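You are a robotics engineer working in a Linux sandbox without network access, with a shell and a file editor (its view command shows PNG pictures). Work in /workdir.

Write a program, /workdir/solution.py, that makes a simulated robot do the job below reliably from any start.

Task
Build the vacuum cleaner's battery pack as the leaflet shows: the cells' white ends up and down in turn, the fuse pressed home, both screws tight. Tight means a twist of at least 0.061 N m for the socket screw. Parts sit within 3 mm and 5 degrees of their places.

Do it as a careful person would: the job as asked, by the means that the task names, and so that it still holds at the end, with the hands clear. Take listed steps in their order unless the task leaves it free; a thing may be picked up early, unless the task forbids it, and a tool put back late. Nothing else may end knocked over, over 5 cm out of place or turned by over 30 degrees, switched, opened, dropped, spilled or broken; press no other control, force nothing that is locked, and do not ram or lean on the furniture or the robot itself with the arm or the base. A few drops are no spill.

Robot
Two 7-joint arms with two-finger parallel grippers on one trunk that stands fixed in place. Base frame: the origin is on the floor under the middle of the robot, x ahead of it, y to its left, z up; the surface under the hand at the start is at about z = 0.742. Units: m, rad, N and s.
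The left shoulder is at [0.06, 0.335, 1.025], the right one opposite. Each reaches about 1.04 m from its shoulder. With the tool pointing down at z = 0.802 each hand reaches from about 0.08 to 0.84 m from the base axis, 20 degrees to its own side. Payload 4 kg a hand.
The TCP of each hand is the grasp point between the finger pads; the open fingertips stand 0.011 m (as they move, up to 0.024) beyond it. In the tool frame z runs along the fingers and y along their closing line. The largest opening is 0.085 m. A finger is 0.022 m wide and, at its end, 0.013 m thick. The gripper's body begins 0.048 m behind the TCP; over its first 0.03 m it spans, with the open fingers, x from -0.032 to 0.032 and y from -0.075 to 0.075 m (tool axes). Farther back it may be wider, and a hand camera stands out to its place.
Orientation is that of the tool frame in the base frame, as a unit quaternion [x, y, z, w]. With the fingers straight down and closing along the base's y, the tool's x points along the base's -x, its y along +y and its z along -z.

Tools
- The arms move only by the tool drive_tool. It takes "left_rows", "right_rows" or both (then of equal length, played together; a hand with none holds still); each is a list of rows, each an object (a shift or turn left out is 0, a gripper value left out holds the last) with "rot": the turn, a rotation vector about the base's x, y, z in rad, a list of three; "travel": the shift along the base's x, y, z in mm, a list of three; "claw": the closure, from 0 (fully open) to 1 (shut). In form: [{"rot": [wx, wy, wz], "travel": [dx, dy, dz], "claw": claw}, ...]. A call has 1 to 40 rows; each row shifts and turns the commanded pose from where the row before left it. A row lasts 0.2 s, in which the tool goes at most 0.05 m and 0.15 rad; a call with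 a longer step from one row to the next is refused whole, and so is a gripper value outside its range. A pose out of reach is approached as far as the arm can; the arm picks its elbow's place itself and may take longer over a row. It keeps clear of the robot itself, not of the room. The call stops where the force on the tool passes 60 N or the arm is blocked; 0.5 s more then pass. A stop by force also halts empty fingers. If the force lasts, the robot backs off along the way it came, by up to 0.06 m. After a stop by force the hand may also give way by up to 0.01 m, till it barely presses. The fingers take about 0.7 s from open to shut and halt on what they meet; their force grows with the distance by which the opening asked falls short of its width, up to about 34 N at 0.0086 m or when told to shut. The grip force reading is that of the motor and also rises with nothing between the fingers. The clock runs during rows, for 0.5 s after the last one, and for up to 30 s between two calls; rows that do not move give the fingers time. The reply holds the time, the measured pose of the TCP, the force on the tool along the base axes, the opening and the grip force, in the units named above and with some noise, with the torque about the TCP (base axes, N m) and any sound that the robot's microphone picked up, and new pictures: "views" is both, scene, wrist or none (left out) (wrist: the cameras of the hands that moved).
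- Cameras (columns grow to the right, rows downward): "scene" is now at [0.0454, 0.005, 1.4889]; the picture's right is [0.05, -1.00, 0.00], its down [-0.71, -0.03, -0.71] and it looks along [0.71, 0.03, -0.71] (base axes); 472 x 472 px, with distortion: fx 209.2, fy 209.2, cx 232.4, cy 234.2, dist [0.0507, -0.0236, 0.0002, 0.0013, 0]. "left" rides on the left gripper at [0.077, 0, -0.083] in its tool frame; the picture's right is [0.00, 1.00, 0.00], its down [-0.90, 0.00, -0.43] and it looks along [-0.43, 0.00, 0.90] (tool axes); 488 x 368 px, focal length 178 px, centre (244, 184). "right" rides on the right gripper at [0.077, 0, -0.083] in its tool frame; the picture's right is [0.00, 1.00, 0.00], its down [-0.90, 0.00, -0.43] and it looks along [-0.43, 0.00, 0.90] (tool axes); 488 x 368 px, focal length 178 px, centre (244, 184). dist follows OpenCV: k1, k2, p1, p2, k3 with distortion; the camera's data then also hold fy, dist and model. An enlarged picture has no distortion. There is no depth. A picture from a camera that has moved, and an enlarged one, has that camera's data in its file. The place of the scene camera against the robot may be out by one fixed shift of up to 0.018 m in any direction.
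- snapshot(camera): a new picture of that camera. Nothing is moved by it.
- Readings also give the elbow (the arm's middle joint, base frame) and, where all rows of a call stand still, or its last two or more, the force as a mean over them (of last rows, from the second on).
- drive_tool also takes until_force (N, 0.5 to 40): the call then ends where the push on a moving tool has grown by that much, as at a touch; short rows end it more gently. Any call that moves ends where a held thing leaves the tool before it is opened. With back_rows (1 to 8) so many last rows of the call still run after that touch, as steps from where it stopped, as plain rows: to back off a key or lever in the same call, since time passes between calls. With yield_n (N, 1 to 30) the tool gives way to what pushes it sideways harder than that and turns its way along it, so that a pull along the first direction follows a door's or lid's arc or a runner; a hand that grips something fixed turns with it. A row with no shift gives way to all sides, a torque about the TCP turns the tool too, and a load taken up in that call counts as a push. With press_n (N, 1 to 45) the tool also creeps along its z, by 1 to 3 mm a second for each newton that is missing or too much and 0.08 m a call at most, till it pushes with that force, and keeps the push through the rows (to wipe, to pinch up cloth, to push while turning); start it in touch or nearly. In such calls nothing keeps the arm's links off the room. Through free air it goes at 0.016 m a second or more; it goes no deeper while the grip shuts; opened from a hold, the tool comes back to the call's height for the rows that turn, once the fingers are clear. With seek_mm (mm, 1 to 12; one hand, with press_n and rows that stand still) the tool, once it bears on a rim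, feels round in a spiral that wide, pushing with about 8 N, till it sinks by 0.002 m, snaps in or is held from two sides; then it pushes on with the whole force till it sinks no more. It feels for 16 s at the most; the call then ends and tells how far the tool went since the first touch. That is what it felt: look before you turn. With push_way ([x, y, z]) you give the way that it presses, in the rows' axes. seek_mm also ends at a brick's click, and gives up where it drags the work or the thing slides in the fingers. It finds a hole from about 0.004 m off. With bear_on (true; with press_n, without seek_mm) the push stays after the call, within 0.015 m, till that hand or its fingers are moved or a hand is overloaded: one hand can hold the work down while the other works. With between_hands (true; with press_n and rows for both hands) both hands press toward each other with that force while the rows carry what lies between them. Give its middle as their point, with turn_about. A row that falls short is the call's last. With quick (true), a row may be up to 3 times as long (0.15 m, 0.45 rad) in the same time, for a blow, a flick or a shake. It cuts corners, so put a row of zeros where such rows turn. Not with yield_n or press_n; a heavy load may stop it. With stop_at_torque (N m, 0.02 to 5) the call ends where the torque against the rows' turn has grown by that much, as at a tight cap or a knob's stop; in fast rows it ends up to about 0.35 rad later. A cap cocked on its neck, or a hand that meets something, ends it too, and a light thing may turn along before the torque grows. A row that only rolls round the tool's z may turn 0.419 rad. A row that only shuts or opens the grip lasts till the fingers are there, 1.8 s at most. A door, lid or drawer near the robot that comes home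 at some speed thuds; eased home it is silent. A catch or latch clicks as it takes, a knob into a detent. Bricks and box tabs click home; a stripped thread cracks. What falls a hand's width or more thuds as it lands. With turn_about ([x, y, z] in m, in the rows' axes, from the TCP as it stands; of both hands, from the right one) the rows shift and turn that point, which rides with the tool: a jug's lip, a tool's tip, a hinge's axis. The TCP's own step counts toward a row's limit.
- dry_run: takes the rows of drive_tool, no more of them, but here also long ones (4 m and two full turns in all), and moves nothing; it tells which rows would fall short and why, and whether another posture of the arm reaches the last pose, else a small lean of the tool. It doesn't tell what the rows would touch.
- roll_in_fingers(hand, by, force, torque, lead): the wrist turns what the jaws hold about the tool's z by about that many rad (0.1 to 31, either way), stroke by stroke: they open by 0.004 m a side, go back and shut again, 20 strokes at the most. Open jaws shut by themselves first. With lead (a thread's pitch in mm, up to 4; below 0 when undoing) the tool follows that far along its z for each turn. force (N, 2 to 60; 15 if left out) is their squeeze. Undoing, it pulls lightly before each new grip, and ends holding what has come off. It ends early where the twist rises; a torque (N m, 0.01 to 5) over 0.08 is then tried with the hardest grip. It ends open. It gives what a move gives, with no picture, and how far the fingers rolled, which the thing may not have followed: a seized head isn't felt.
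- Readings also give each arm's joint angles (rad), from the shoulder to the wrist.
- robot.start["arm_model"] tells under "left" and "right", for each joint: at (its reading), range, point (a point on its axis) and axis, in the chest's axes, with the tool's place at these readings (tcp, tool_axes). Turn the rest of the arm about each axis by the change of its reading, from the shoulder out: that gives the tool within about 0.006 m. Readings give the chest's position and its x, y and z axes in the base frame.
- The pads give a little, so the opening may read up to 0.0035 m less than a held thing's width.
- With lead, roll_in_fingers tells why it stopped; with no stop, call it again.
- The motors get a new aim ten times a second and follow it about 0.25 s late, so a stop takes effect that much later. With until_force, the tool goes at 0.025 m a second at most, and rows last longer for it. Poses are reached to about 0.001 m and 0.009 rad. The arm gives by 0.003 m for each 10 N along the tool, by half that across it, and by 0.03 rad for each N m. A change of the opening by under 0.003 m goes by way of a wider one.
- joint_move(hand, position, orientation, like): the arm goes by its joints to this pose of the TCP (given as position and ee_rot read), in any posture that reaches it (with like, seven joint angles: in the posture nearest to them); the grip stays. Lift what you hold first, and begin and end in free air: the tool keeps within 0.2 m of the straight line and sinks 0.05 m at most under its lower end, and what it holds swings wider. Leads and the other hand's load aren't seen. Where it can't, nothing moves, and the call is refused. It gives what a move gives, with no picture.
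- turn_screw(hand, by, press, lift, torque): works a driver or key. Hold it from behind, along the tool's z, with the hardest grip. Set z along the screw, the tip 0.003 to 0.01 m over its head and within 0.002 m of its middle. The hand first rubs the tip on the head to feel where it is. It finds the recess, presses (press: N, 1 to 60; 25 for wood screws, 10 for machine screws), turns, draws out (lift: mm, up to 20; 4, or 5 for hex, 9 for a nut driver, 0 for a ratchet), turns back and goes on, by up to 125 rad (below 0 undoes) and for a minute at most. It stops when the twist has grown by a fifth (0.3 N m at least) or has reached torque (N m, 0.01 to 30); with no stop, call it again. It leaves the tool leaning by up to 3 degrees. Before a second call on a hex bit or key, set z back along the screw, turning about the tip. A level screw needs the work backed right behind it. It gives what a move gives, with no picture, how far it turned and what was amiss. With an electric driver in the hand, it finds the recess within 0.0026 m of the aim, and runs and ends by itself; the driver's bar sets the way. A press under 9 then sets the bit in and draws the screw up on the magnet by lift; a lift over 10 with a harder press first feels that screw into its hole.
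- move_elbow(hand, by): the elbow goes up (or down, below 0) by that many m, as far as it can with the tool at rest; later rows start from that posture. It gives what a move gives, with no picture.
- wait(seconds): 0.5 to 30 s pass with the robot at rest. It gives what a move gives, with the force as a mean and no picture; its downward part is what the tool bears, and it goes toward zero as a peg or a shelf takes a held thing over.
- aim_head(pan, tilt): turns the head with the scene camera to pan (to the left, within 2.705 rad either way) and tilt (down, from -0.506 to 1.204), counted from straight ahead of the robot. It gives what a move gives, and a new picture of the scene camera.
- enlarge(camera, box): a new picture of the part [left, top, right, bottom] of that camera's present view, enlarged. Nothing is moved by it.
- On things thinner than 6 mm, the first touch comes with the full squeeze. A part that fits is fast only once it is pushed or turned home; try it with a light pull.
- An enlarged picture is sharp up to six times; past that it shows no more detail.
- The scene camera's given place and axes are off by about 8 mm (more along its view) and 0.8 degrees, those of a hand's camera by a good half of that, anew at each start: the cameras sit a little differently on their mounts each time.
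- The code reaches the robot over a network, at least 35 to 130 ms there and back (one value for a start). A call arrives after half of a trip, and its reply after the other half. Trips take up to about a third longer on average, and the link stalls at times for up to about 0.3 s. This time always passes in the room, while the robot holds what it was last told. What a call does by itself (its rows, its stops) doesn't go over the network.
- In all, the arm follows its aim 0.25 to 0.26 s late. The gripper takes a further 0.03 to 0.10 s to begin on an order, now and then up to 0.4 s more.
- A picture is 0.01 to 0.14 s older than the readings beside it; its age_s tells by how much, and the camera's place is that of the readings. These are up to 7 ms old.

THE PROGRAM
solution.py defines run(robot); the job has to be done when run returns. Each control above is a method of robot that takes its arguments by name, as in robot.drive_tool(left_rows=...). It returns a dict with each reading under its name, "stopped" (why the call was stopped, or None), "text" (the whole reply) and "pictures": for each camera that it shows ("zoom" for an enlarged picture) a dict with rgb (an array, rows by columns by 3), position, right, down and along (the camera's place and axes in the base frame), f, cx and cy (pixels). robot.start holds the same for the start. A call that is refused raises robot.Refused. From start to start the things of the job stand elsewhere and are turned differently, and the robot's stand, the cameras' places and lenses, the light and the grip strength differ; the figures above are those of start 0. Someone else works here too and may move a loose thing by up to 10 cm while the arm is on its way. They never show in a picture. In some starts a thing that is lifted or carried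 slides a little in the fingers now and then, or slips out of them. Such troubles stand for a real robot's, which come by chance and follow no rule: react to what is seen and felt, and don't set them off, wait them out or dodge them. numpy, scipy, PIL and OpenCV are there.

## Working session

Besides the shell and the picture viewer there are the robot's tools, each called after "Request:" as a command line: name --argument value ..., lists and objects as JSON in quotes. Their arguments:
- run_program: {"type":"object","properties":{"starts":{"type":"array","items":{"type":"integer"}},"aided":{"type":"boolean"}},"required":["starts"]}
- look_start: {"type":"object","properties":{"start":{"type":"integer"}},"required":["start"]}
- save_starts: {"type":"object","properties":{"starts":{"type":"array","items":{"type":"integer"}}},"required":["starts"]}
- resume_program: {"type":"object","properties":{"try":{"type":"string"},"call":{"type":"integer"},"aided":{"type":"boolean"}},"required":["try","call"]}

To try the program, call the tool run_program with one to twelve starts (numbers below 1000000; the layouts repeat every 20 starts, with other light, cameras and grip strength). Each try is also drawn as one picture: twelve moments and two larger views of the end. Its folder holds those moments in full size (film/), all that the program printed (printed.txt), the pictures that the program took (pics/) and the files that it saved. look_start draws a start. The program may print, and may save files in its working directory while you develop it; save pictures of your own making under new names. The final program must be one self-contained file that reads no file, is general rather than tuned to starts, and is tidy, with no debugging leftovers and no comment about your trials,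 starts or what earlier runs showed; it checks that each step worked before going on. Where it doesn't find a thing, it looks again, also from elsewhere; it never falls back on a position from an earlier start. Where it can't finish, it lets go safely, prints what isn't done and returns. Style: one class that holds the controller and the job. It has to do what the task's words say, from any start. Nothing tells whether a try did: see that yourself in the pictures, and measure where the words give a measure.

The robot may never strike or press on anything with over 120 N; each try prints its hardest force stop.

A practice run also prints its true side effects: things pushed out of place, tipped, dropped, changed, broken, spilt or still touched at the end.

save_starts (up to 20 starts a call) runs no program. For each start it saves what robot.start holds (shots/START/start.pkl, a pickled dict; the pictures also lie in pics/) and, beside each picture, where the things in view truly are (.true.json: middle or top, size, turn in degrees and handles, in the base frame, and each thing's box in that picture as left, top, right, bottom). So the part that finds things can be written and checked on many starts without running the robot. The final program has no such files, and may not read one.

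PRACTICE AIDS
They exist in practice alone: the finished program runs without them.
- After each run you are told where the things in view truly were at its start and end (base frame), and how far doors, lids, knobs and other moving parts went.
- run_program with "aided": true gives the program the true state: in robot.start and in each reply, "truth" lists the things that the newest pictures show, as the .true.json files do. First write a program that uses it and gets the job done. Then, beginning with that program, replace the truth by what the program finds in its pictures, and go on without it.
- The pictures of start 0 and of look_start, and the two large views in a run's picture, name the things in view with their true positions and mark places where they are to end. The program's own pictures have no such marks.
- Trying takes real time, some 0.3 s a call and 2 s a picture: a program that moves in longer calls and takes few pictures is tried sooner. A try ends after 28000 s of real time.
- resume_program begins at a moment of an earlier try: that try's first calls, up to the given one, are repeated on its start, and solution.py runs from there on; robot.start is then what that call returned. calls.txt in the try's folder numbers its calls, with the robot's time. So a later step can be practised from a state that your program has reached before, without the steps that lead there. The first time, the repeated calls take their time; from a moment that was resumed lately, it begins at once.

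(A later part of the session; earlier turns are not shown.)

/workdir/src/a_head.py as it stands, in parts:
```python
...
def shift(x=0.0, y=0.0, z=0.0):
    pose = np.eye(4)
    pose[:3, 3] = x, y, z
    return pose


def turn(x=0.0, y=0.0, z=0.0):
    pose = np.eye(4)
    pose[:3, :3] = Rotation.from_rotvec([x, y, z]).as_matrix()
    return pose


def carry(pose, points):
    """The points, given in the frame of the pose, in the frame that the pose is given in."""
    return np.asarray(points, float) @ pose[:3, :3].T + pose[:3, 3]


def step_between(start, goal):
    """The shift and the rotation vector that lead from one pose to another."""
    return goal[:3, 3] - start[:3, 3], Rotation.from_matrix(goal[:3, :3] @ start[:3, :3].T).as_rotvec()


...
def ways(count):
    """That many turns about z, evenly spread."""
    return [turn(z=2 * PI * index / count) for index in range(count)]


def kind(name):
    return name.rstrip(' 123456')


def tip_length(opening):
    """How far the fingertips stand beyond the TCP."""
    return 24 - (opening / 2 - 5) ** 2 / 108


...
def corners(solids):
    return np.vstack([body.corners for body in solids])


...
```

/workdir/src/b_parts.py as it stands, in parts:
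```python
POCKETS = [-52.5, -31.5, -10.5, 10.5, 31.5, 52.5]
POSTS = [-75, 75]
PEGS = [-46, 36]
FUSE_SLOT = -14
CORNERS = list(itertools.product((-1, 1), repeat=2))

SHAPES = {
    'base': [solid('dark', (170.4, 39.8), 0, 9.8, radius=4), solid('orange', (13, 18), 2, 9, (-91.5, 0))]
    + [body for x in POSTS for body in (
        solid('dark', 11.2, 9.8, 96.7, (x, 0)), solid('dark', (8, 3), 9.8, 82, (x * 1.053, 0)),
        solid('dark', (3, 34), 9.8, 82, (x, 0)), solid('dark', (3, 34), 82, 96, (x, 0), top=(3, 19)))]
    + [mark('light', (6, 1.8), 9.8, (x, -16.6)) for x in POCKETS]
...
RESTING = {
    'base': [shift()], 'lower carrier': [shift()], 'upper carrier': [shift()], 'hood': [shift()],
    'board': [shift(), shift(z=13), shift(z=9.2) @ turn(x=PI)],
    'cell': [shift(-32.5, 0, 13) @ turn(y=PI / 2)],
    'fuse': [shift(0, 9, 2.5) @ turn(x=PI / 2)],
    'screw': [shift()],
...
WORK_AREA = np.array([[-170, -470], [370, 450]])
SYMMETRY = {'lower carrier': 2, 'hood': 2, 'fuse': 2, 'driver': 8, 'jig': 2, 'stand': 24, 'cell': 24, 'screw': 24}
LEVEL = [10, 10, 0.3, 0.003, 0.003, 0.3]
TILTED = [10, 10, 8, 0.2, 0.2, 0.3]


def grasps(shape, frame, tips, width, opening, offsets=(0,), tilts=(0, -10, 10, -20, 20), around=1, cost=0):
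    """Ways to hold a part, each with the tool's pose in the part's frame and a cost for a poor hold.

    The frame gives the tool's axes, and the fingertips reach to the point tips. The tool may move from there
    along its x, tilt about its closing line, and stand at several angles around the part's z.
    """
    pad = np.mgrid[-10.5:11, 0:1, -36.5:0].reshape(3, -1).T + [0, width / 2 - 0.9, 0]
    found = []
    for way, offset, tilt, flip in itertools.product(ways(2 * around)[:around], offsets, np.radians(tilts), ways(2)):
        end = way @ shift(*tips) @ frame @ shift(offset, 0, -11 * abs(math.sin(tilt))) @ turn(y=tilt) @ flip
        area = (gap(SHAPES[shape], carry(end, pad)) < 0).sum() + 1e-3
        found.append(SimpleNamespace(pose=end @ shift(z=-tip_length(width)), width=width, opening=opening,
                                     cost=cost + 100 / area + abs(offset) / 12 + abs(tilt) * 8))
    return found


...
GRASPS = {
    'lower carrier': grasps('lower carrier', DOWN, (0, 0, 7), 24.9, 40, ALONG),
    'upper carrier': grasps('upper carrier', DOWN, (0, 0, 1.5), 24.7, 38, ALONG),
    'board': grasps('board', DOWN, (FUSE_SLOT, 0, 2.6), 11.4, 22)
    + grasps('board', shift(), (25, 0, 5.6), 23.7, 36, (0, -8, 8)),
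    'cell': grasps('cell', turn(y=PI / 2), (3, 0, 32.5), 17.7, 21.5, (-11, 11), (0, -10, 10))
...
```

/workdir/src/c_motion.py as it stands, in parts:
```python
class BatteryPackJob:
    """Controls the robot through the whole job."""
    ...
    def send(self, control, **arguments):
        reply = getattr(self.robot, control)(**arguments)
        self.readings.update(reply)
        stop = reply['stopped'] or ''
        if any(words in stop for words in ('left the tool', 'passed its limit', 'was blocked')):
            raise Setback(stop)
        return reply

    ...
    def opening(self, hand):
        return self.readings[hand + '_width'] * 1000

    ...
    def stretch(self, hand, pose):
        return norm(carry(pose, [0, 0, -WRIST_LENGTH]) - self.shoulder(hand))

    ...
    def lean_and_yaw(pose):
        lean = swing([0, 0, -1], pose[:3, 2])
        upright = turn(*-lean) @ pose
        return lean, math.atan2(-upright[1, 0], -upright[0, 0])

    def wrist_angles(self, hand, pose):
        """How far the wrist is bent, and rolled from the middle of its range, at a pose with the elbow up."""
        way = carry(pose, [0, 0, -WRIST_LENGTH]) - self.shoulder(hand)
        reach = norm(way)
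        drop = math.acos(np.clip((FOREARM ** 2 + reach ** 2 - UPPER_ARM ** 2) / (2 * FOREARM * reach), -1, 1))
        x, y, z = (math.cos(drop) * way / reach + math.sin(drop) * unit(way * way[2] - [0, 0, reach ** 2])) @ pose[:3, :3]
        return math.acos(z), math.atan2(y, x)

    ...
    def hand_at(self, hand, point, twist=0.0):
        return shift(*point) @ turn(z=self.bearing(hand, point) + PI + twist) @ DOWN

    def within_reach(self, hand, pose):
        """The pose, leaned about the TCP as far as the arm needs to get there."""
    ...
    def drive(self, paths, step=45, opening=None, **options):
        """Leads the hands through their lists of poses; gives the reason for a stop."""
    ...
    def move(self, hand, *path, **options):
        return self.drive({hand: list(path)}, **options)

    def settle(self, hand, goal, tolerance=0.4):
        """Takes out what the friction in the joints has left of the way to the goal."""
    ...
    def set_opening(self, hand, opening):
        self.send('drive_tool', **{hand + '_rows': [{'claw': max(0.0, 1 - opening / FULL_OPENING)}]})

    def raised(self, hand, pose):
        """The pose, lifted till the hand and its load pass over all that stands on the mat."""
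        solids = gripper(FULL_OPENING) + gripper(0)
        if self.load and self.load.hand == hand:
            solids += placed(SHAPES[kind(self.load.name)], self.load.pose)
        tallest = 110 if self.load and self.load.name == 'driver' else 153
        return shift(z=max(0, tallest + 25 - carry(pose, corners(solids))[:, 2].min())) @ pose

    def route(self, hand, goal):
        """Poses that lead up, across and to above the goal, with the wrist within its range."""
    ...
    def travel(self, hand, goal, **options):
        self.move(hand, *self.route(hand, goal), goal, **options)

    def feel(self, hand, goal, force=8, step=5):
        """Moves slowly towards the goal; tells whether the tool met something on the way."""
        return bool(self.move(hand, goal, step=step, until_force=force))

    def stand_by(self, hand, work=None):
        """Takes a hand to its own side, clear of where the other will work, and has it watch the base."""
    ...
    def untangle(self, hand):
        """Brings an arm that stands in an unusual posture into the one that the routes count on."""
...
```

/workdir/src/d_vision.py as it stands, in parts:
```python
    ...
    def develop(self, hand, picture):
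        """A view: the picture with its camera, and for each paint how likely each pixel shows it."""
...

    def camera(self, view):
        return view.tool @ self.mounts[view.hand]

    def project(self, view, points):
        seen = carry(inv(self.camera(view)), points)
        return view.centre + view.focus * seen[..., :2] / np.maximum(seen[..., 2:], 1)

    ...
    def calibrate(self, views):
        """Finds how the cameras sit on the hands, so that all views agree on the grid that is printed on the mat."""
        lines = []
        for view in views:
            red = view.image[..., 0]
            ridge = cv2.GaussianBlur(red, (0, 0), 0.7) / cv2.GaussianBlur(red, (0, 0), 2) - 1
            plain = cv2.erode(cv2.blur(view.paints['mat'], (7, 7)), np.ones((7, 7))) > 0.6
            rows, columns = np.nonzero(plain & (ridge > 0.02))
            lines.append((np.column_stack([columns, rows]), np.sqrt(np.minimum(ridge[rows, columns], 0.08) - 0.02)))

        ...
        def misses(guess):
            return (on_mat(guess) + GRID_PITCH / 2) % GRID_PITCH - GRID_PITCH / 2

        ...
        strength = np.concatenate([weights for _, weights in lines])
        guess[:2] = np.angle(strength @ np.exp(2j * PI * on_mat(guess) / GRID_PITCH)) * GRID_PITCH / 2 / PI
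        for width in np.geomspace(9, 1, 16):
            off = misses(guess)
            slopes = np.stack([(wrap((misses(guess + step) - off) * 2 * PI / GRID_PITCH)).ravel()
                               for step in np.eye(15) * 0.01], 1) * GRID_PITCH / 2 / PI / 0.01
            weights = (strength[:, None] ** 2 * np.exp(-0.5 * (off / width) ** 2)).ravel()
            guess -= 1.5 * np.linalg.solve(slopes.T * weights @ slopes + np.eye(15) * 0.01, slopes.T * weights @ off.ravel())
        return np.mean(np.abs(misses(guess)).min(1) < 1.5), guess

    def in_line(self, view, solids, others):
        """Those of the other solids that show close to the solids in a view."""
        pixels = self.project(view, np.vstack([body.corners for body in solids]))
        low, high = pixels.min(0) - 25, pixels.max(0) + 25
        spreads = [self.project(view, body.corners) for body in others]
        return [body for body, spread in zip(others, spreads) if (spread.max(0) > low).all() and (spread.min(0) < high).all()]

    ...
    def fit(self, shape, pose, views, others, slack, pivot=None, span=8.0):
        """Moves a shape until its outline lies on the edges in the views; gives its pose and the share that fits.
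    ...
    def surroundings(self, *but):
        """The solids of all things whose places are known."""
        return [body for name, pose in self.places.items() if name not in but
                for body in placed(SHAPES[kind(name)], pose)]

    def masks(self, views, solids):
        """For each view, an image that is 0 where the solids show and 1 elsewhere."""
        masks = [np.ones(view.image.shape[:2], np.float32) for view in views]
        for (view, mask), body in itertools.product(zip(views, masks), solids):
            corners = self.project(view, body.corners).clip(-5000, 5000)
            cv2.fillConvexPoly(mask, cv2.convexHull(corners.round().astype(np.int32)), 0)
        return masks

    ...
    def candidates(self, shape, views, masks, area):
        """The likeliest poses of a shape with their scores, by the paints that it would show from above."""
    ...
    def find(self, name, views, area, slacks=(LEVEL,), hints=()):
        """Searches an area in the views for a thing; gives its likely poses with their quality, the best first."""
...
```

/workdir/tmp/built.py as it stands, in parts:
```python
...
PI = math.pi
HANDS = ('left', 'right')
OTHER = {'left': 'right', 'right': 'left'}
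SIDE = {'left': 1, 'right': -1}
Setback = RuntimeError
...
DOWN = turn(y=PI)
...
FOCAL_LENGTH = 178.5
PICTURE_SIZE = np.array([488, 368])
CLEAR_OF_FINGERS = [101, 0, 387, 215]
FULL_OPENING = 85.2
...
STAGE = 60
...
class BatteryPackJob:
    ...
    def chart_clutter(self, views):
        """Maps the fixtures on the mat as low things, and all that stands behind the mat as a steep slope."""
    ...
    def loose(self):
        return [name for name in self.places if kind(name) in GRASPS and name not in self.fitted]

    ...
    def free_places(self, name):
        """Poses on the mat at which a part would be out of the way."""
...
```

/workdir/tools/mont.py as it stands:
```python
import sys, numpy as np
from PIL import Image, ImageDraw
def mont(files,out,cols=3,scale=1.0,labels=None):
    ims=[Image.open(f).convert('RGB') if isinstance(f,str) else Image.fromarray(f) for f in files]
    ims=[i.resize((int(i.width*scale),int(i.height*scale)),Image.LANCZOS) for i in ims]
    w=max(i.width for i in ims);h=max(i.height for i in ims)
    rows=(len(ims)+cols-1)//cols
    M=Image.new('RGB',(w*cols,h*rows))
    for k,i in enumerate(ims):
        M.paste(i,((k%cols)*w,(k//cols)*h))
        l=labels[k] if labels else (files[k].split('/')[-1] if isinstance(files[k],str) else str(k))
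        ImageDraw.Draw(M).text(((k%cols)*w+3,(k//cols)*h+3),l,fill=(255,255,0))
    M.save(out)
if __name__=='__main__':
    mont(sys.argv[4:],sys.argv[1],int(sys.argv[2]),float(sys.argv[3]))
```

View /workdir/tmp/a.png

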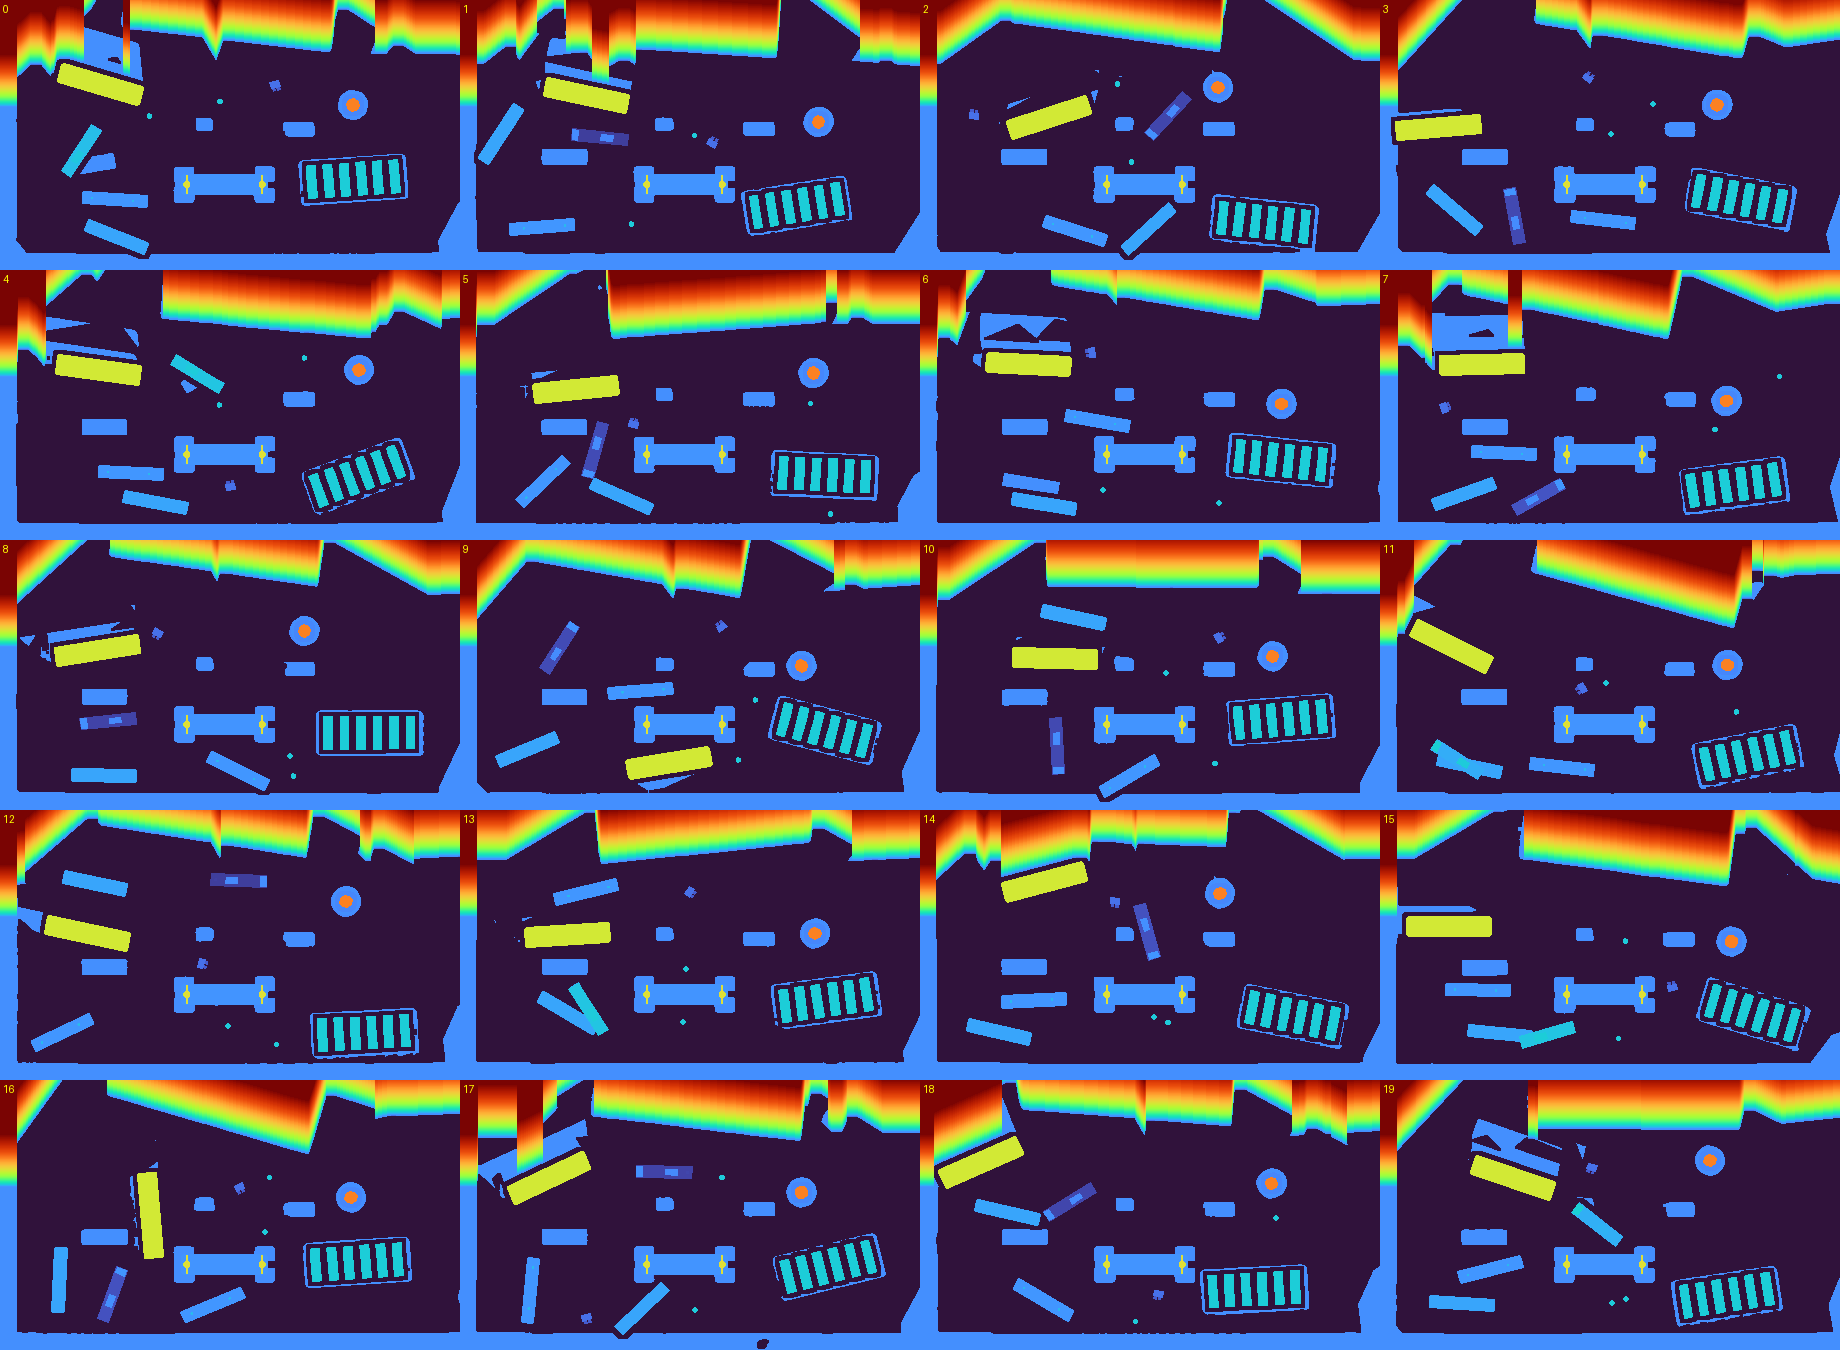

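```bash
cd /workdir && python - <<'E'
p='src/b_parts.py'; s=open(p).read()
s=s.replace("LEVEL = [10, 10, 0.3, 0.003, 0.003, 0.3]","LEVEL = [10, 10, 0.05, 0.001, 0.001, 0.3]")
s=s.replace("TILTED = [10, 10, 8, 0.2, 0.2, 0.3]\n","""TILTED = [10, 10, 8, 0.2, 0.2, 0.3]
IN_FINGERS = [3, 0.3, 6, 0.02, 0.1, 0.02]
IN_PACK = [2, 2, 0.3, 0.005, 0.005, 0.03]
GOOD_FIT = 0.58

# For each part: how far above its seat it first meets it, the force that it goes in with, how wide it may feel
# for its way in, and the point on which it is pressed home, with the force for that.
FITTING = {
    'lower carrier': (6, 6, 3, (0, 0, 13), 10),
    'cell': (11, 5, 3, None, 0),
    'upper carrier': (7, 5, 0, (-5, 0, 10.3), 10),
    'board': (7, 4, 0, (FUSE_SLOT, 0, 8.6), 6),
    'fuse': (7, 14, 0, (0, 0, 17.7), 20),
    'hood': (88, 8, 3, (0, 0, 89), 12),
    'screw': (8, 3, 3, None, 0),
    'driver': (38, 5, 3, None, 0),
}
""")
open(p,'w').write(s)
p='src/d_vision.py'; s=open(p).read()
s=s.replace("        return np.mean(np.abs(misses(guess)).min(1) < 1.5), guess\n","        return np.mean(np.abs(misses(guess)).min(1) < 1.5) > 0.6\n")
s=s.replace('''"""Finds how the cameras sit on the hands, so that all views agree on the grid that is printed on the mat."""''','''"""Finds how the cameras sit on the hands, from the grid that is printed on the mat; tells whether all views agree."""''')
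s=s.replace("    def camera(self, view):",'''    def look(self, hands, points=None):
        """A view from each of the hands at rest, enlarged to the points or else to all that the fingers leave free."""
        self.send('wait', seconds=0.5)
        views = []
        for hand in hands:
            box = CLEAR_OF_FINGERS
            if points is not None:
                seen = carry(inv(self.pose(hand) @ self.mounts[hand]), points)
                pixels = PICTURE_SIZE / 2 + FOCAL_LENGTH * seen[:, :2] / np.maximum(seen[:, 2:], 30)
                low, high = (np.clip(end, 0, PICTURE_SIZE) for end in (pixels.min(0), pixels.max(0)))
                half = PICTURE_SIZE / 2 * np.clip(((high - low + 24) / PICTURE_SIZE).max(), 1 / 6, 0.7)
                middle = np.clip((low + high) / 2, half, PICTURE_SIZE - half)
                box = np.rint(np.r_[middle - half, middle + half]).astype(int).tolist()
            views.append(self.develop(hand, self.send('enlarge', camera=hand, box=box)['pictures']['zoom']))
            reading = np.array(self.readings[hand + '_position']) * 1000 - self.origin
            self.reading_errors[hand].append(reading - views[-1].tool[:3, 3])
        return views

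    def camera(self, view):''')
s=s.replace("        pixels = self.project(view, np.vstack([body.corners for body in solids]))","        pixels = self.project(view, corners(solids))")
s+='''
    def overview(self, middle, twists):
        """Views from both hands, which turn above the two halves of the work area."""
        views = []
        for twist in twists:
            spots = {hand: self.hand_at(hand, np.r_[middle + [0, 205 * SIDE[hand]], 250], twist * SIDE[hand]) for hand in HANDS}
            self.drive({hand: self.route(hand, spot @ turn(y=-0.26)) for hand, spot in spots.items()})
            views += self.look(HANDS)
        return views

    def close_views(self, name, pose):
        """Two views from different sides of the place where a thing is thought to be."""
        body = carry(pose, corners(SHAPES[kind(name)]))
        middle = np.r_[body.mean(0)[:2], 190 + 0.8 * body[:, 2].max()]
        hand = 'left' if middle[1] > self.places['base'][1, 3] - 30 else 'right'
        self.stand_by(OTHER[hand], middle)
        views = []
        for side in (-45, 45):
            self.travel(hand, self.within_reach(hand, self.hand_at(hand, middle) @ shift(-35, side)))
            views += self.look([hand])
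        return views

    def recognise(self, name, views, pose):
        """Notes the place of a thing if close views show it near a pose; tells whether they do."""
        area = pose[:2, 3] + [[-170, -170], [170, 170]]
        pose, quality = self.find(name, views, area, (LEVEL, TILTED), [pose])[0]
        if quality > GOOD_FIT:
            self.places[name] = pose
        return quality > GOOD_FIT

    def locate(self, name):
        """Looks for a thing where it was last, and then all over the work area."""
        if self.recognise(name, self.close_views(name, self.places[name]), self.places[name]):
            return
        for ahead, twists in ((50, (2.25, 0.75, -0.75, -2.25)), (0, (-1.5, 0, 1.5, 2.7))):
            views = self.overview(self.places['base'][:2, 3] + [ahead, 0], twists)
            for pose, _ in self.find(name, views, self.area)[:3]:
                if self.recognise(name, self.close_views(name, pose), pose):
                    return
        raise Setback(f'the {name} is nowhere to be seen')

    def find_base(self):
        """Finds the base in its jig and calibrates the cameras; gives views of all around it."""
        for middle in ((450, 50), (400, -100), (400, 200)):
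            views = self.overview(np.array(middle), [2.25])
            area = middle + np.array([[-220, -300], [220, 300]])
            self.places = {'base': self.candidates('jig', views, self.masks(views, []), area)[0][1]}
            views = self.overview(self.places['base'][:2, 3] + [50, 0], (2.25, 0.75, -0.75, -2.25))
            if self.calibrate(views):
                jig, quality = self.fit('jig', self.places['base'], views, self.surroundings(), LEVEL, span=12)
                self.places['jig'] = jig
                self.places['base'] = max((self.fit('base', jig @ way, views, self.surroundings('base'), IN_PACK, span=2)
                                           for way in ways(2)), key=lambda result: result[1])[0]
                if quality > 0.5:
                    return views
        raise Setback('the base is nowhere to be seen')

    def survey(self):
        """Finds the base, the loose parts and the fixtures around them."""
        for hand in HANDS:
            self.untangle(hand)
        views = self.find_base()
        self.area = WORK_AREA + self.places['base'][:2, 3]
        self.places['stand'] = self.find('stand', views, self.area)[0][0]
        self.places['driver'] = self.places['stand'] @ RESTING['driver'][0]
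        for name in ('hood', 'board'):
            self.places[name] = self.find(name, views, self.area)[0][0]
            views += self.close_views(name, self.places[name])
            if not self.recognise(name, views[-2:], self.places[name]):
                self.locate(name)
        for name in ['upper carrier', 'lower carrier', *CELLS, 'fuse', *SCREWS]:
            self.places[name] = self.find(name, views, self.area)[0][0]
        self.places.update(zip(CELLS, sorted((self.places[name] for name in CELLS), key=lambda pose: -pose[1, 3])))
        self.chart_clutter(views)
'''
open(p,'w').write(s)
p='src/b_parts.py'; s=open(p).read()
s=s.replace("FUSE_SLOT = -14\n","FUSE_SLOT = -14\nCELLS = [f'cell {number}' for number in (1, 3, 5, 2, 4, 6)]\nSCREWS = ['screw 1', 'screw 2']\n")
open(p,'w').write(s)
E
cat > src/f_handle.py <<'E'

    # ---- handling parts ----

    def grip(self, hand, name, grasp):
        self.set_opening(hand, 0)
        if abs(self.opening(hand) - grasp.width) > 3.5:
            raise Setback(f'the {hand} hand closed on {self.opening(hand):.0f} mm, which is not the {name}')

    def let_go(self, hand, opening):
        """Opens a hand and draws it back from what it held."""
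        self.set_opening(hand, opening)
        self.move(hand, self.within_reach(hand, self.pose(hand) @ shift(z=-50)), step=20)

    def hover_distance(self, name, grasp):
        """How far a hand has to draw back from a grasp for its fingertips to be clear of the part."""
        return 38 - carry(inv(grasp.pose), corners(SHAPES[kind(name)]))[:, 2].min()

    def pick(self, name, hand, index):
        """Checks from close by that a part is where it is expected, and takes it."""
        grasp = GRASPS[kind(name)][index]
        self.stand_by(OTHER[hand], self.places[name][:2, 3])
        hover = self.within_reach(hand, self.places[name] @ grasp.pose @ shift(z=-self.hover_distance(name, grasp)))
        self.travel(hand, self.within_reach(hand, shift(z=max(0, 115 - hover[2, 3])) @ hover), opening=grasp.opening)
        if hover[2, 3] < 115 and self.feel(hand, hover, force=12):
            raise Setback(f'something is in the way to the {name}')
        views = self.look([hand], carry(self.places[name], corners(SHAPES[kind(name)])))
        pose, quality = self.fit(kind(name), self.places[name], views, self.surroundings(name), LEVEL)
        if quality < GOOD_FIT:
            raise Setback(f'the {name} is not where it was')
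        self.places[name] = pose
        hover = pose @ grasp.pose @ shift(z=12 - self.hover_distance(name, grasp))
        self.move(hand, hover, step=15)
        self.settle(hand, hover)
        self.feel(hand, pose @ grasp.pose)
        if norm(step_between(self.pose(hand), pose @ grasp.pose)[0]) > 4:
            raise Setback(f'the fingers do not get around the {name}')
        self.settle(hand, pose @ grasp.pose, 0.6)
        self.grip(hand, name, grasp)
        self.load = SimpleNamespace(name=name, hand=hand, index=index, grasp=grasp, pose=inv(grasp.pose))
        del self.places[name]
        self.move(hand, self.within_reach(hand, shift(z=45) @ self.pose(hand)), step=12)

    def measure_hold(self):
        """Sees with both cameras how the part lies in the fingers."""
        load = self.load
        if abs(self.opening(load.hand) - load.grasp.width) > 3.5:
            raise Setback(f'the {load.name} is no longer held as it was')
        shape, tool = kind(load.name), self.pose(load.hand)
        body = carry(tool @ load.pose, corners(SHAPES[shape]))
        views = self.look(HANDS, np.vstack([body, body - [0, 0, 12]]))
        tool, others = views[HANDS.index(load.hand)].tool, self.surroundings()
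        pivot = tool @ shift(z=tip_length(load.grasp.width) - 5)
        pose, quality = None, 0.0
        for slide in (0, 8, -8, 18):
            if quality < 0.7:
                result = self.fit(shape, pivot @ shift(z=slide) @ inv(pivot) @ tool @ load.pose, views, others, IN_FINGERS, pivot, 6)
                pose, quality = max((pose, quality), result, key=lambda entry: entry[1])
        if quality > 0.4:
            load.pose = inv(tool) @ pose

    def hand_over(self, meeting, taker, index):
        """Passes the part to the other hand, which takes it with another grasp."""
        load, grasp = self.load, GRASPS[kind(self.load.name)][index]
        self.stand_by(taker)
        self.travel(load.hand, meeting @ load.grasp.pose)
        self.travel(taker, self.within_reach(taker, meeting @ grasp.pose @ shift(z=-120)), opening=grasp.opening)
        hover = shift(z=-self.hover_distance(load.name, grasp) - 25)
        self.move(taker, meeting @ grasp.pose @ hover, step=25)
        self.measure_hold()
        goal = self.pose(load.hand) @ load.pose @ grasp.pose
        self.move(taker, goal @ hover @ shift(z=33), step=15)
        self.settle(taker, goal @ hover @ shift(z=33), 0.7)
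        if self.feel(taker, goal):
            raise Setback(f'the {taker} hand does not get around the {load.name}')
        self.settle(taker, goal, 0.6)
        self.grip(taker, load.name, grasp)
        self.load = SimpleNamespace(name=load.name, hand=taker, index=index, grasp=grasp, pose=inv(grasp.pose))
        self.let_go(load.hand, load.grasp.opening + 10)

    def fetch(self, name, goals, rise=30, tidy=True):
        """Gets a part into a hand that can take it to one of the goals, and gives that goal."""
        plan = self.plan(name, goals, rise)
        if tidy and not self.load and plan.cost > 50:
            costs = {other: self.plan(name, goals, rise, other).cost + 25 for other in BULKY if other in self.loose() and other != name}
            if costs and min(costs.values()) < plan.cost:
                self.set_aside(min(costs, key=costs.get))
                return self.fetch(name, goals, rise)
        if plan.cost > 200:
            raise Setback(f'there is no way to handle the {name}')
        self.tried = name, *plan.pick
        if not self.load:
            self.pick(name, *plan.pick)
        if plan.meeting is not None:
            self.hand_over(plan.meeting, *plan.put)
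        return plan.goal

    def bring_over(self, goal, height):
        """Measures the hold beside the goal, and brings the part over the goal with its lowest point at a height."""
        load = self.load
        self.stand_by(OTHER[load.hand], *[goal[:2, 3]] * int(abs(goal[1, 3] - self.places['base'][1, 3]) > 100))
        over = shift(z=height - carry(goal, corners(SHAPES[kind(load.name)]))[:, 2].min()) @ goal
        self.travel(load.hand, self.within_reach(load.hand, shift(-STAGE) @ over @ inv(load.pose)))
        self.measure_hold()
        self.move(load.hand, self.within_reach(load.hand, over @ inv(load.pose)), step=30)

    def height_over(self, goal):
        """How far the part in the hand is above a goal."""
        return (self.pose(self.load.hand) @ self.load.pose)[2, 3] - goal[2, 3]

    def insert(self, goal):
        """Lowers the part into its seat and lets go of it there. Where it catches, it is tried a little to the side."""
        load = self.load
        entry, force, seek = FITTING[kind(load.name)][:3]
        for nudge in NUDGES:
            if not any(nudge):
                self.bring_over(goal, 120)
            tool = goal @ shift(*nudge) @ inv(load.pose)
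            if not self.feel(load.hand, shift(z=entry + 3) @ tool):
                self.settle(load.hand, shift(z=entry + 3) @ tool)
                if entry < 20 or not self.feel(load.hand, shift(z=6) @ tool, force):
                    self.feel(load.hand, shift(z=-3) @ tool, force, step=2)
                if seek and entry - 4 < self.height_over(goal) < entry + 3:
                    self.send('drive_tool', **{load.hand + '_rows': [{}]}, press_n=force + 1, seek_mm=seek)
                    if self.height_over(goal) > 5:
                        self.feel(load.hand, shift(z=-3 - self.height_over(goal)) @ self.pose(load.hand), force)
            if self.height_over(goal) < 2.5:
                self.release(goal)
                return
            self.move(load.hand, shift(z=max(3, entry + 3 - self.height_over(goal))) @ self.pose(load.hand), step=10)
        raise Setback(f'the {load.name} does not go into its place')

    def release(self, pose):
        load, self.load = self.load, None
        self.places[load.name] = pose
        self.let_go(load.hand, load.grasp.opening)

    def set_aside(self, name):
        """Lays a part down on a free spot of the mat."""
        goal = self.fetch(name, self.free_places(name), tidy=False)
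        hand = self.load.hand
        self.stand_by(OTHER[hand], goal[:2, 3])
        self.travel(hand, self.within_reach(hand, shift(z=35) @ goal @ inv(self.load.pose)))
        self.feel(hand, shift(z=-12) @ goal @ inv(self.load.pose), force=5, step=3)
        self.release(goal)

    def press(self, hand, point, force):
        """Presses on a point with shut fingers; gives how far above it they were held up."""
        spot = shift(*point + [0, 0, tip_length(0)]) @ turn(z=self.lean_and_yaw(self.pose(hand))[1]) @ DOWN
        spot = self.within_reach(hand, spot)
        self.move(hand, shift(z=spot[2, 3] + 22 - self.pose(hand)[2, 3]) @ shift(*spot[:2, 3] - self.pose(hand)[:2, 3]) @ self.pose(hand),
                  shift(z=22) @ spot, step=20)
        self.set_opening(hand, 0)
        touched = self.feel(hand, shift(z=-6 - force / 3) @ spot, force, step=3)
        height = self.pose(hand)[2, 3] - spot[2, 3]
        self.move(hand, shift(z=25) @ spot, step=20)
        return height if touched else -math.inf
E
cat > src/g_job.py <<'E'

    # ---- the job ----

    def seat(self, name):
        """The pose that a part has in the finished pack."""
        shape = kind(name)
        if shape == 'cell':
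            number = int(name[-1])
            upright = shift(z=2) if number % 2 else shift(z=67) @ turn(x=PI)
            return self.places['lower carrier'] @ shift(POCKETS[number - 1]) @ upright
        if shape == 'upper carrier':
            strays = [carry(self.places[cell], [0, 0, 32.5]) - carry(self.seat(cell), [0, 0, 32.5]) for cell in CELLS]
            return shift(*np.mean(strays, axis=0)[:2]) @ self.places['lower carrier'] @ shift(z=60.4)
        if shape == 'screw':
            return self.places['hood'] @ shift(POSTS[SCREWS.index(name)], 0, 81)
        below, place = {'lower carrier': ('base', shift(z=4)), 'board': ('upper carrier', shift(z=10.3)),
                        'fuse': ('board', shift(FUSE_SLOT, 0, 2)), 'hood': ('base', shift(z=10))}[shape]
        return self.places[below] @ place

    def fit_part(self, name):
        """Puts a part into the pack and checks by touch and by sight that it sits there."""
        shape, seat = kind(name), self.seat(name)
        entry, _, _, point, force = FITTING[shape]
        goal = self.fetch(name, [seat @ way for way in ways(PLACINGS.get(shape, 1))], max(entry + 5, 30))
        hand = self.load.hand
        self.insert(goal)
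        if point:
            height = self.press(hand, carry(goal, point), force)
            self.note('press', name, height)
            if abs(height) > 2.2:
                raise Setback(f'the {name} does not sit at its height')
        if shape == 'screw':
            self.places[name] = shift(z=-3) @ goal
        if shape != 'lower carrier':
            self.check_pack(hand, [cell for cell in CELLS if cell in self.fitted and shape == 'cell'] + [name])
        self.fitted.add(name)

    def check_pack(self, hand, names):
        """Looks at parts in the pack from beside it, and notes their exact places."""
        body = np.vstack([carry(self.places[name], corners(SHAPES[kind(name)])) for name in names])
        spot = shift(*body.mean(0)[:2] - [STAGE, 0], body[:, 2].max() + 85) @ turn(z=self.lean_and_yaw(self.pose(hand))[1]) @ DOWN
        self.move(hand, self.within_reach(hand, shift(z=spot[2, 3] - self.pose(hand)[2, 3]) @ self.pose(hand)),
                  self.within_reach(hand, spot), opening=60)
        views = self.look(HANDS, body)
        for name in names:
            pose, quality = self.fit(kind(name), self.places[name], views, self.surroundings(name), IN_PACK, span=3)
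            if quality > 0.4:
                self.places[name] = pose

    def tighten(self, name):
        """Turns a screw in with the screwdriver till the twist rises."""
        head = self.places[name][:2, 3]
        for _ in range(8):
            goal = self.fetch('driver', [shift(*head, 113) @ way for way in ways(8)])
            load = self.load
            self.bring_over(goal, 125)
            tool = shift(*goal[:3, 3]) @ turn(z=self.lean_and_yaw(self.pose(load.hand))[1]) @ DOWN @ shift(*-load.pose[:3, 3])
            self.move(load.hand, tool, step=8)
            self.settle(load.hand, tool)
            reply = self.send('turn_screw', hand=load.hand, by=125, press=10, lift=5, torque=0.12)
            depth = -self.height_over(goal)
            self.note('turn', depth, reply['stopped'], reply['text'][-300:])
            self.move(load.hand, shift(z=depth + 15) @ self.pose(load.hand), step=10)
            if 'twist has grown' in (reply['stopped'] or ''):
                return
        raise Setback(f'{name} does not get tight')

    def return_driver(self):
        self.insert(self.fetch('driver', [self.driver_home], 45))

    def recover(self, name):
        """Frees the hands after a setback and finds the part again."""
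        self.failures[self.tried] = self.failures.get(self.tried, 0) + 4
        load = self.load
        if load and abs(self.opening(load.hand) - load.grasp.width) > 3.5:
            self.places[load.name] = shift(*self.pose(load.hand)[:2, 3]) @ RESTING[kind(load.name)][0]
            self.load = load = None
        for hand in HANDS:
            if not load or load.hand != hand:
                self.let_go(hand, min(FULL_OPENING, self.opening(hand) + 8 * (self.readings[hand + '_finger_force'] > 8)))
        if load:
            self.move(load.hand, self.within_reach(load.hand, self.raised(load.hand, self.pose(load.hand))), step=20)
            if load.name == 'driver':
                return self.return_driver()
            self.set_aside(load.name)
            name = load.name
        self.locate(name)

    def attempt(self, step, name, part):
        for count in range(5):
            try:
                if count:
                    self.recover(part)
                return step(name)
            except (Setback, self.robot.Refused) as trouble:
                print(f'{name}: {trouble}')
        raise Setback(f'gave up on the {name}')

    def run(self):
        self.survey()
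        self.driver_home = self.places['driver']
        for name in ['lower carrier', *CELLS, 'upper carrier', 'board', 'fuse', 'hood', *SCREWS]:
            self.attempt(self.fit_part, name, name)
        for name in SCREWS:
            self.attempt(self.tighten, name, 'driver')
        self.return_driver()
        for hand in HANDS:
            self.stand_by(hand)

    def note(self, *things):
        pass


def run(robot):
    BatteryPackJob(robot).run()
E
python - <<'E'
p='/workdir/src/b_parts.py'; s=open(p).read()
s=s.replace("LEVEL = [","PLACINGS = {'lower carrier': 2, 'hood': 2, 'fuse': 2, 'cell': 2, 'screw': 12}\nBULKY = ['hood', 'board', 'upper carrier']\nNUDGES = [(0, 0), (0, 0), (1.2, 0), (-1.2, 0), (0, 1.2), (0, -1.2), (0, 0)]\nLEVEL = [")
open(p,'w').write(s)
E
cat > tmp/t16.py <<'E'
exec(open('/workdir/tools/dev.py').read())
W=pickle.load(open('tmp/worlds.pkl','rb'))
def desc(j,name,k,pose):
    g=GRASPS[kind(name)][k[1]]; T=pose@g.pose; b,t=j.wrist_angles(k[0],T)
    return f'{k[0][0].upper()}{k[1]}(g{g.cost:.0f} l{np.degrees(np.arccos(min(1,-T[2,2]))):.0f} s{j.stretch(k[0],T):.0f} t{t:.1f} b{b:.1f})'
for n in eval(sys.argv[1]):
    places,clutter,area,start=W[n]; j=BatteryPackJob(SimpleNamespace(start=start)); j.places=dict(places); j.clutter=clutter; j.area=area; t0=time.time()
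    print('layout',n)
    def fetch(name,goals,rise=30,tidy=True,label=''):
        p=j.plan(name,goals,rise)
        if tidy and not j.load and p.cost>50:
            costs={o:j.plan(name,goals,rise,o).cost+25 for o in BULKY if o in j.loose() and o!=name}
            if costs and min(costs.values())<p.cost:
                o=min(costs,key=costs.get); print('   ',name,round(p.cost),'blocked by',o,{k:round(v) if v<1e9 else v for k,v in costs.items()}); q=fetch(o,j.free_places(o),tidy=False,label='aside'); j.places[o]=q.goal
                return fetch(name,goals,rise)
        if p.cost==math.inf: print('   ',name,'IMPOSSIBLE'); p.goal=goals[0]; return p
        usual={'cell':45,'fuse':55}.get(kind(name),18)
        if p.cost>usual or label or len(sys.argv)>2: print('   ',name,label,round(p.cost),desc(j,name,p.pick,j.places[name]) if not j.load else 'held',desc(j,name,p.put,p.goal),'' if p.meeting is None else 'via '+desc(j,name,p.pick,p.meeting)+desc(j,name,p.put,p.meeting),(p.goal[:2,3]-j.places['base'][:2,3]).round() if label else '')
        return p
    for name in ['lower carrier', *CELLS, 'upper carrier', 'board', 'fuse', 'hood', *SCREWS]:
        sh=kind(name); p=fetch(name,[j.seat(name)@w for w in ways(PLACINGS.get(sh,1))],max(FITTING[sh][0]+5,30)); j.places[name]=p.goal; j.fitted.add(name)
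    home=j.places['driver']
    for name in SCREWS:
        p=fetch('driver',[shift(*j.places[name][:2,3],113)@w for w in ways(8)])
        if p.cost<math.inf: j.load=SimpleNamespace(name='driver',hand=p.put[0],index=p.put[1]); j.places.pop('driver',0)
    if j.load: fetch('driver',[home],45)
    print('    t',round(time.time()-t0),flush=True)
E
time timeout 570 python tmp/t16.py "[8]" v
```

```text
layout 8
    lower carrier  4 L0(g1 l0 s340 t1.7 b0.3) L0(g1 l0 s521 t2.1 b0.7)  
    cell 1  28 R7(g2 l0 s450 t-0.4 b0.6) L12(g1 l0 s501 t2.1 b0.8) via R7(g2 l45 s549 t1.9 b1.0)L12(g1 l45 s535 t-2.0 b1.1) 
    cell 3  27 R7(g2 l0 s428 t-0.3 b0.5) L12(g1 l0 s521 t2.1 b0.8) via R7(g2 l45 s549 t1.9 b1.0)L12(g1 l45 s535 t-2.0 b1.1) 
    cell 5  27 R7(g2 l0 s416 t-0.1 b0.5) L12(g1 l0 s544 t2.2 b0.9) via R7(g2 l45 s549 t1.9 b1.0)L12(g1 l45 s535 t-2.0 b1.1) 
    cell 2  34 R1(g2 l0 s459 t-0.3 b0.6) L14(g1 l0 s511 t2.1 b0.8) via R1(g2 l45 s549 t-1.3 b1.0)L14(g1 l45 s535 t1.2 b1.1) 
    cell 4  34 R1(g2 l0 s441 t-0.2 b0.6) L14(g1 l0 s533 t2.2 b0.8) via R1(g2 l45 s549 t-1.3 b1.0)L14(g1 l45 s535 t1.2 b1.1) 
    cell 6  35 R1(g2 l0 s435 t-0.0 b0.6) L14(g1 l0 s557 t2.2 b0.9) via R1(g2 l45 s549 t-1.3 b1.0)L14(g1 l45 s535 t1.2 b1.1) 
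    upper carrier  8 L0(g1 l0 s463 t1.8 b0.6) L0(g1 l0 s530 t2.1 b0.9)  
    board  3 L0(g1 l0 s450 t-1.3 b0.6) L0(g1 l0 s526 t2.1 b0.9)  
    fuse 218 blocked by hood {'hood': 60}
    hood aside -1 L0(g0 l0 s594 t1.8 b1.0) L0(g0 l0 s387 t1.6 b0.6)  [-65. 265.]
    fuse  35 L1(g5 l0 s626 t-0.3 b1.0) R57(g1 l0 s610 t-2.3 b1.1) via L1(g5 l45 s530 t-2.0 b1.1)R57(g1 l45 s552 t0.3 b1.0) 
    hood  1 L0(g0 l0 s387 t1.6 b0.6) L0(g0 l0 s531 t2.1 b0.9)  
    screw 1  8 R10(g3 l0 s421 t-2.3 b0.5) R10(g3 l0 s655 t-1.9 b1.3)  
    screw 2  6 R10(g3 l0 s457 t-2.4 b0.6) R10(g3 l0 s558 t-2.2 b1.0)  
    driver  2 R6(g0 l0 s683 t-2.1 b1.4) R6(g0 l0 s690 t-2.4 b1.6)  
    driver  0 held R6(g0 l0 s600 t-2.2 b1.3)  
    driver  0 held R6(g0 l0 s683 t-2.1 b1.4)  
    t 7
real	0m8.654s
user	0m8.024s
sys	0m0.344s
```

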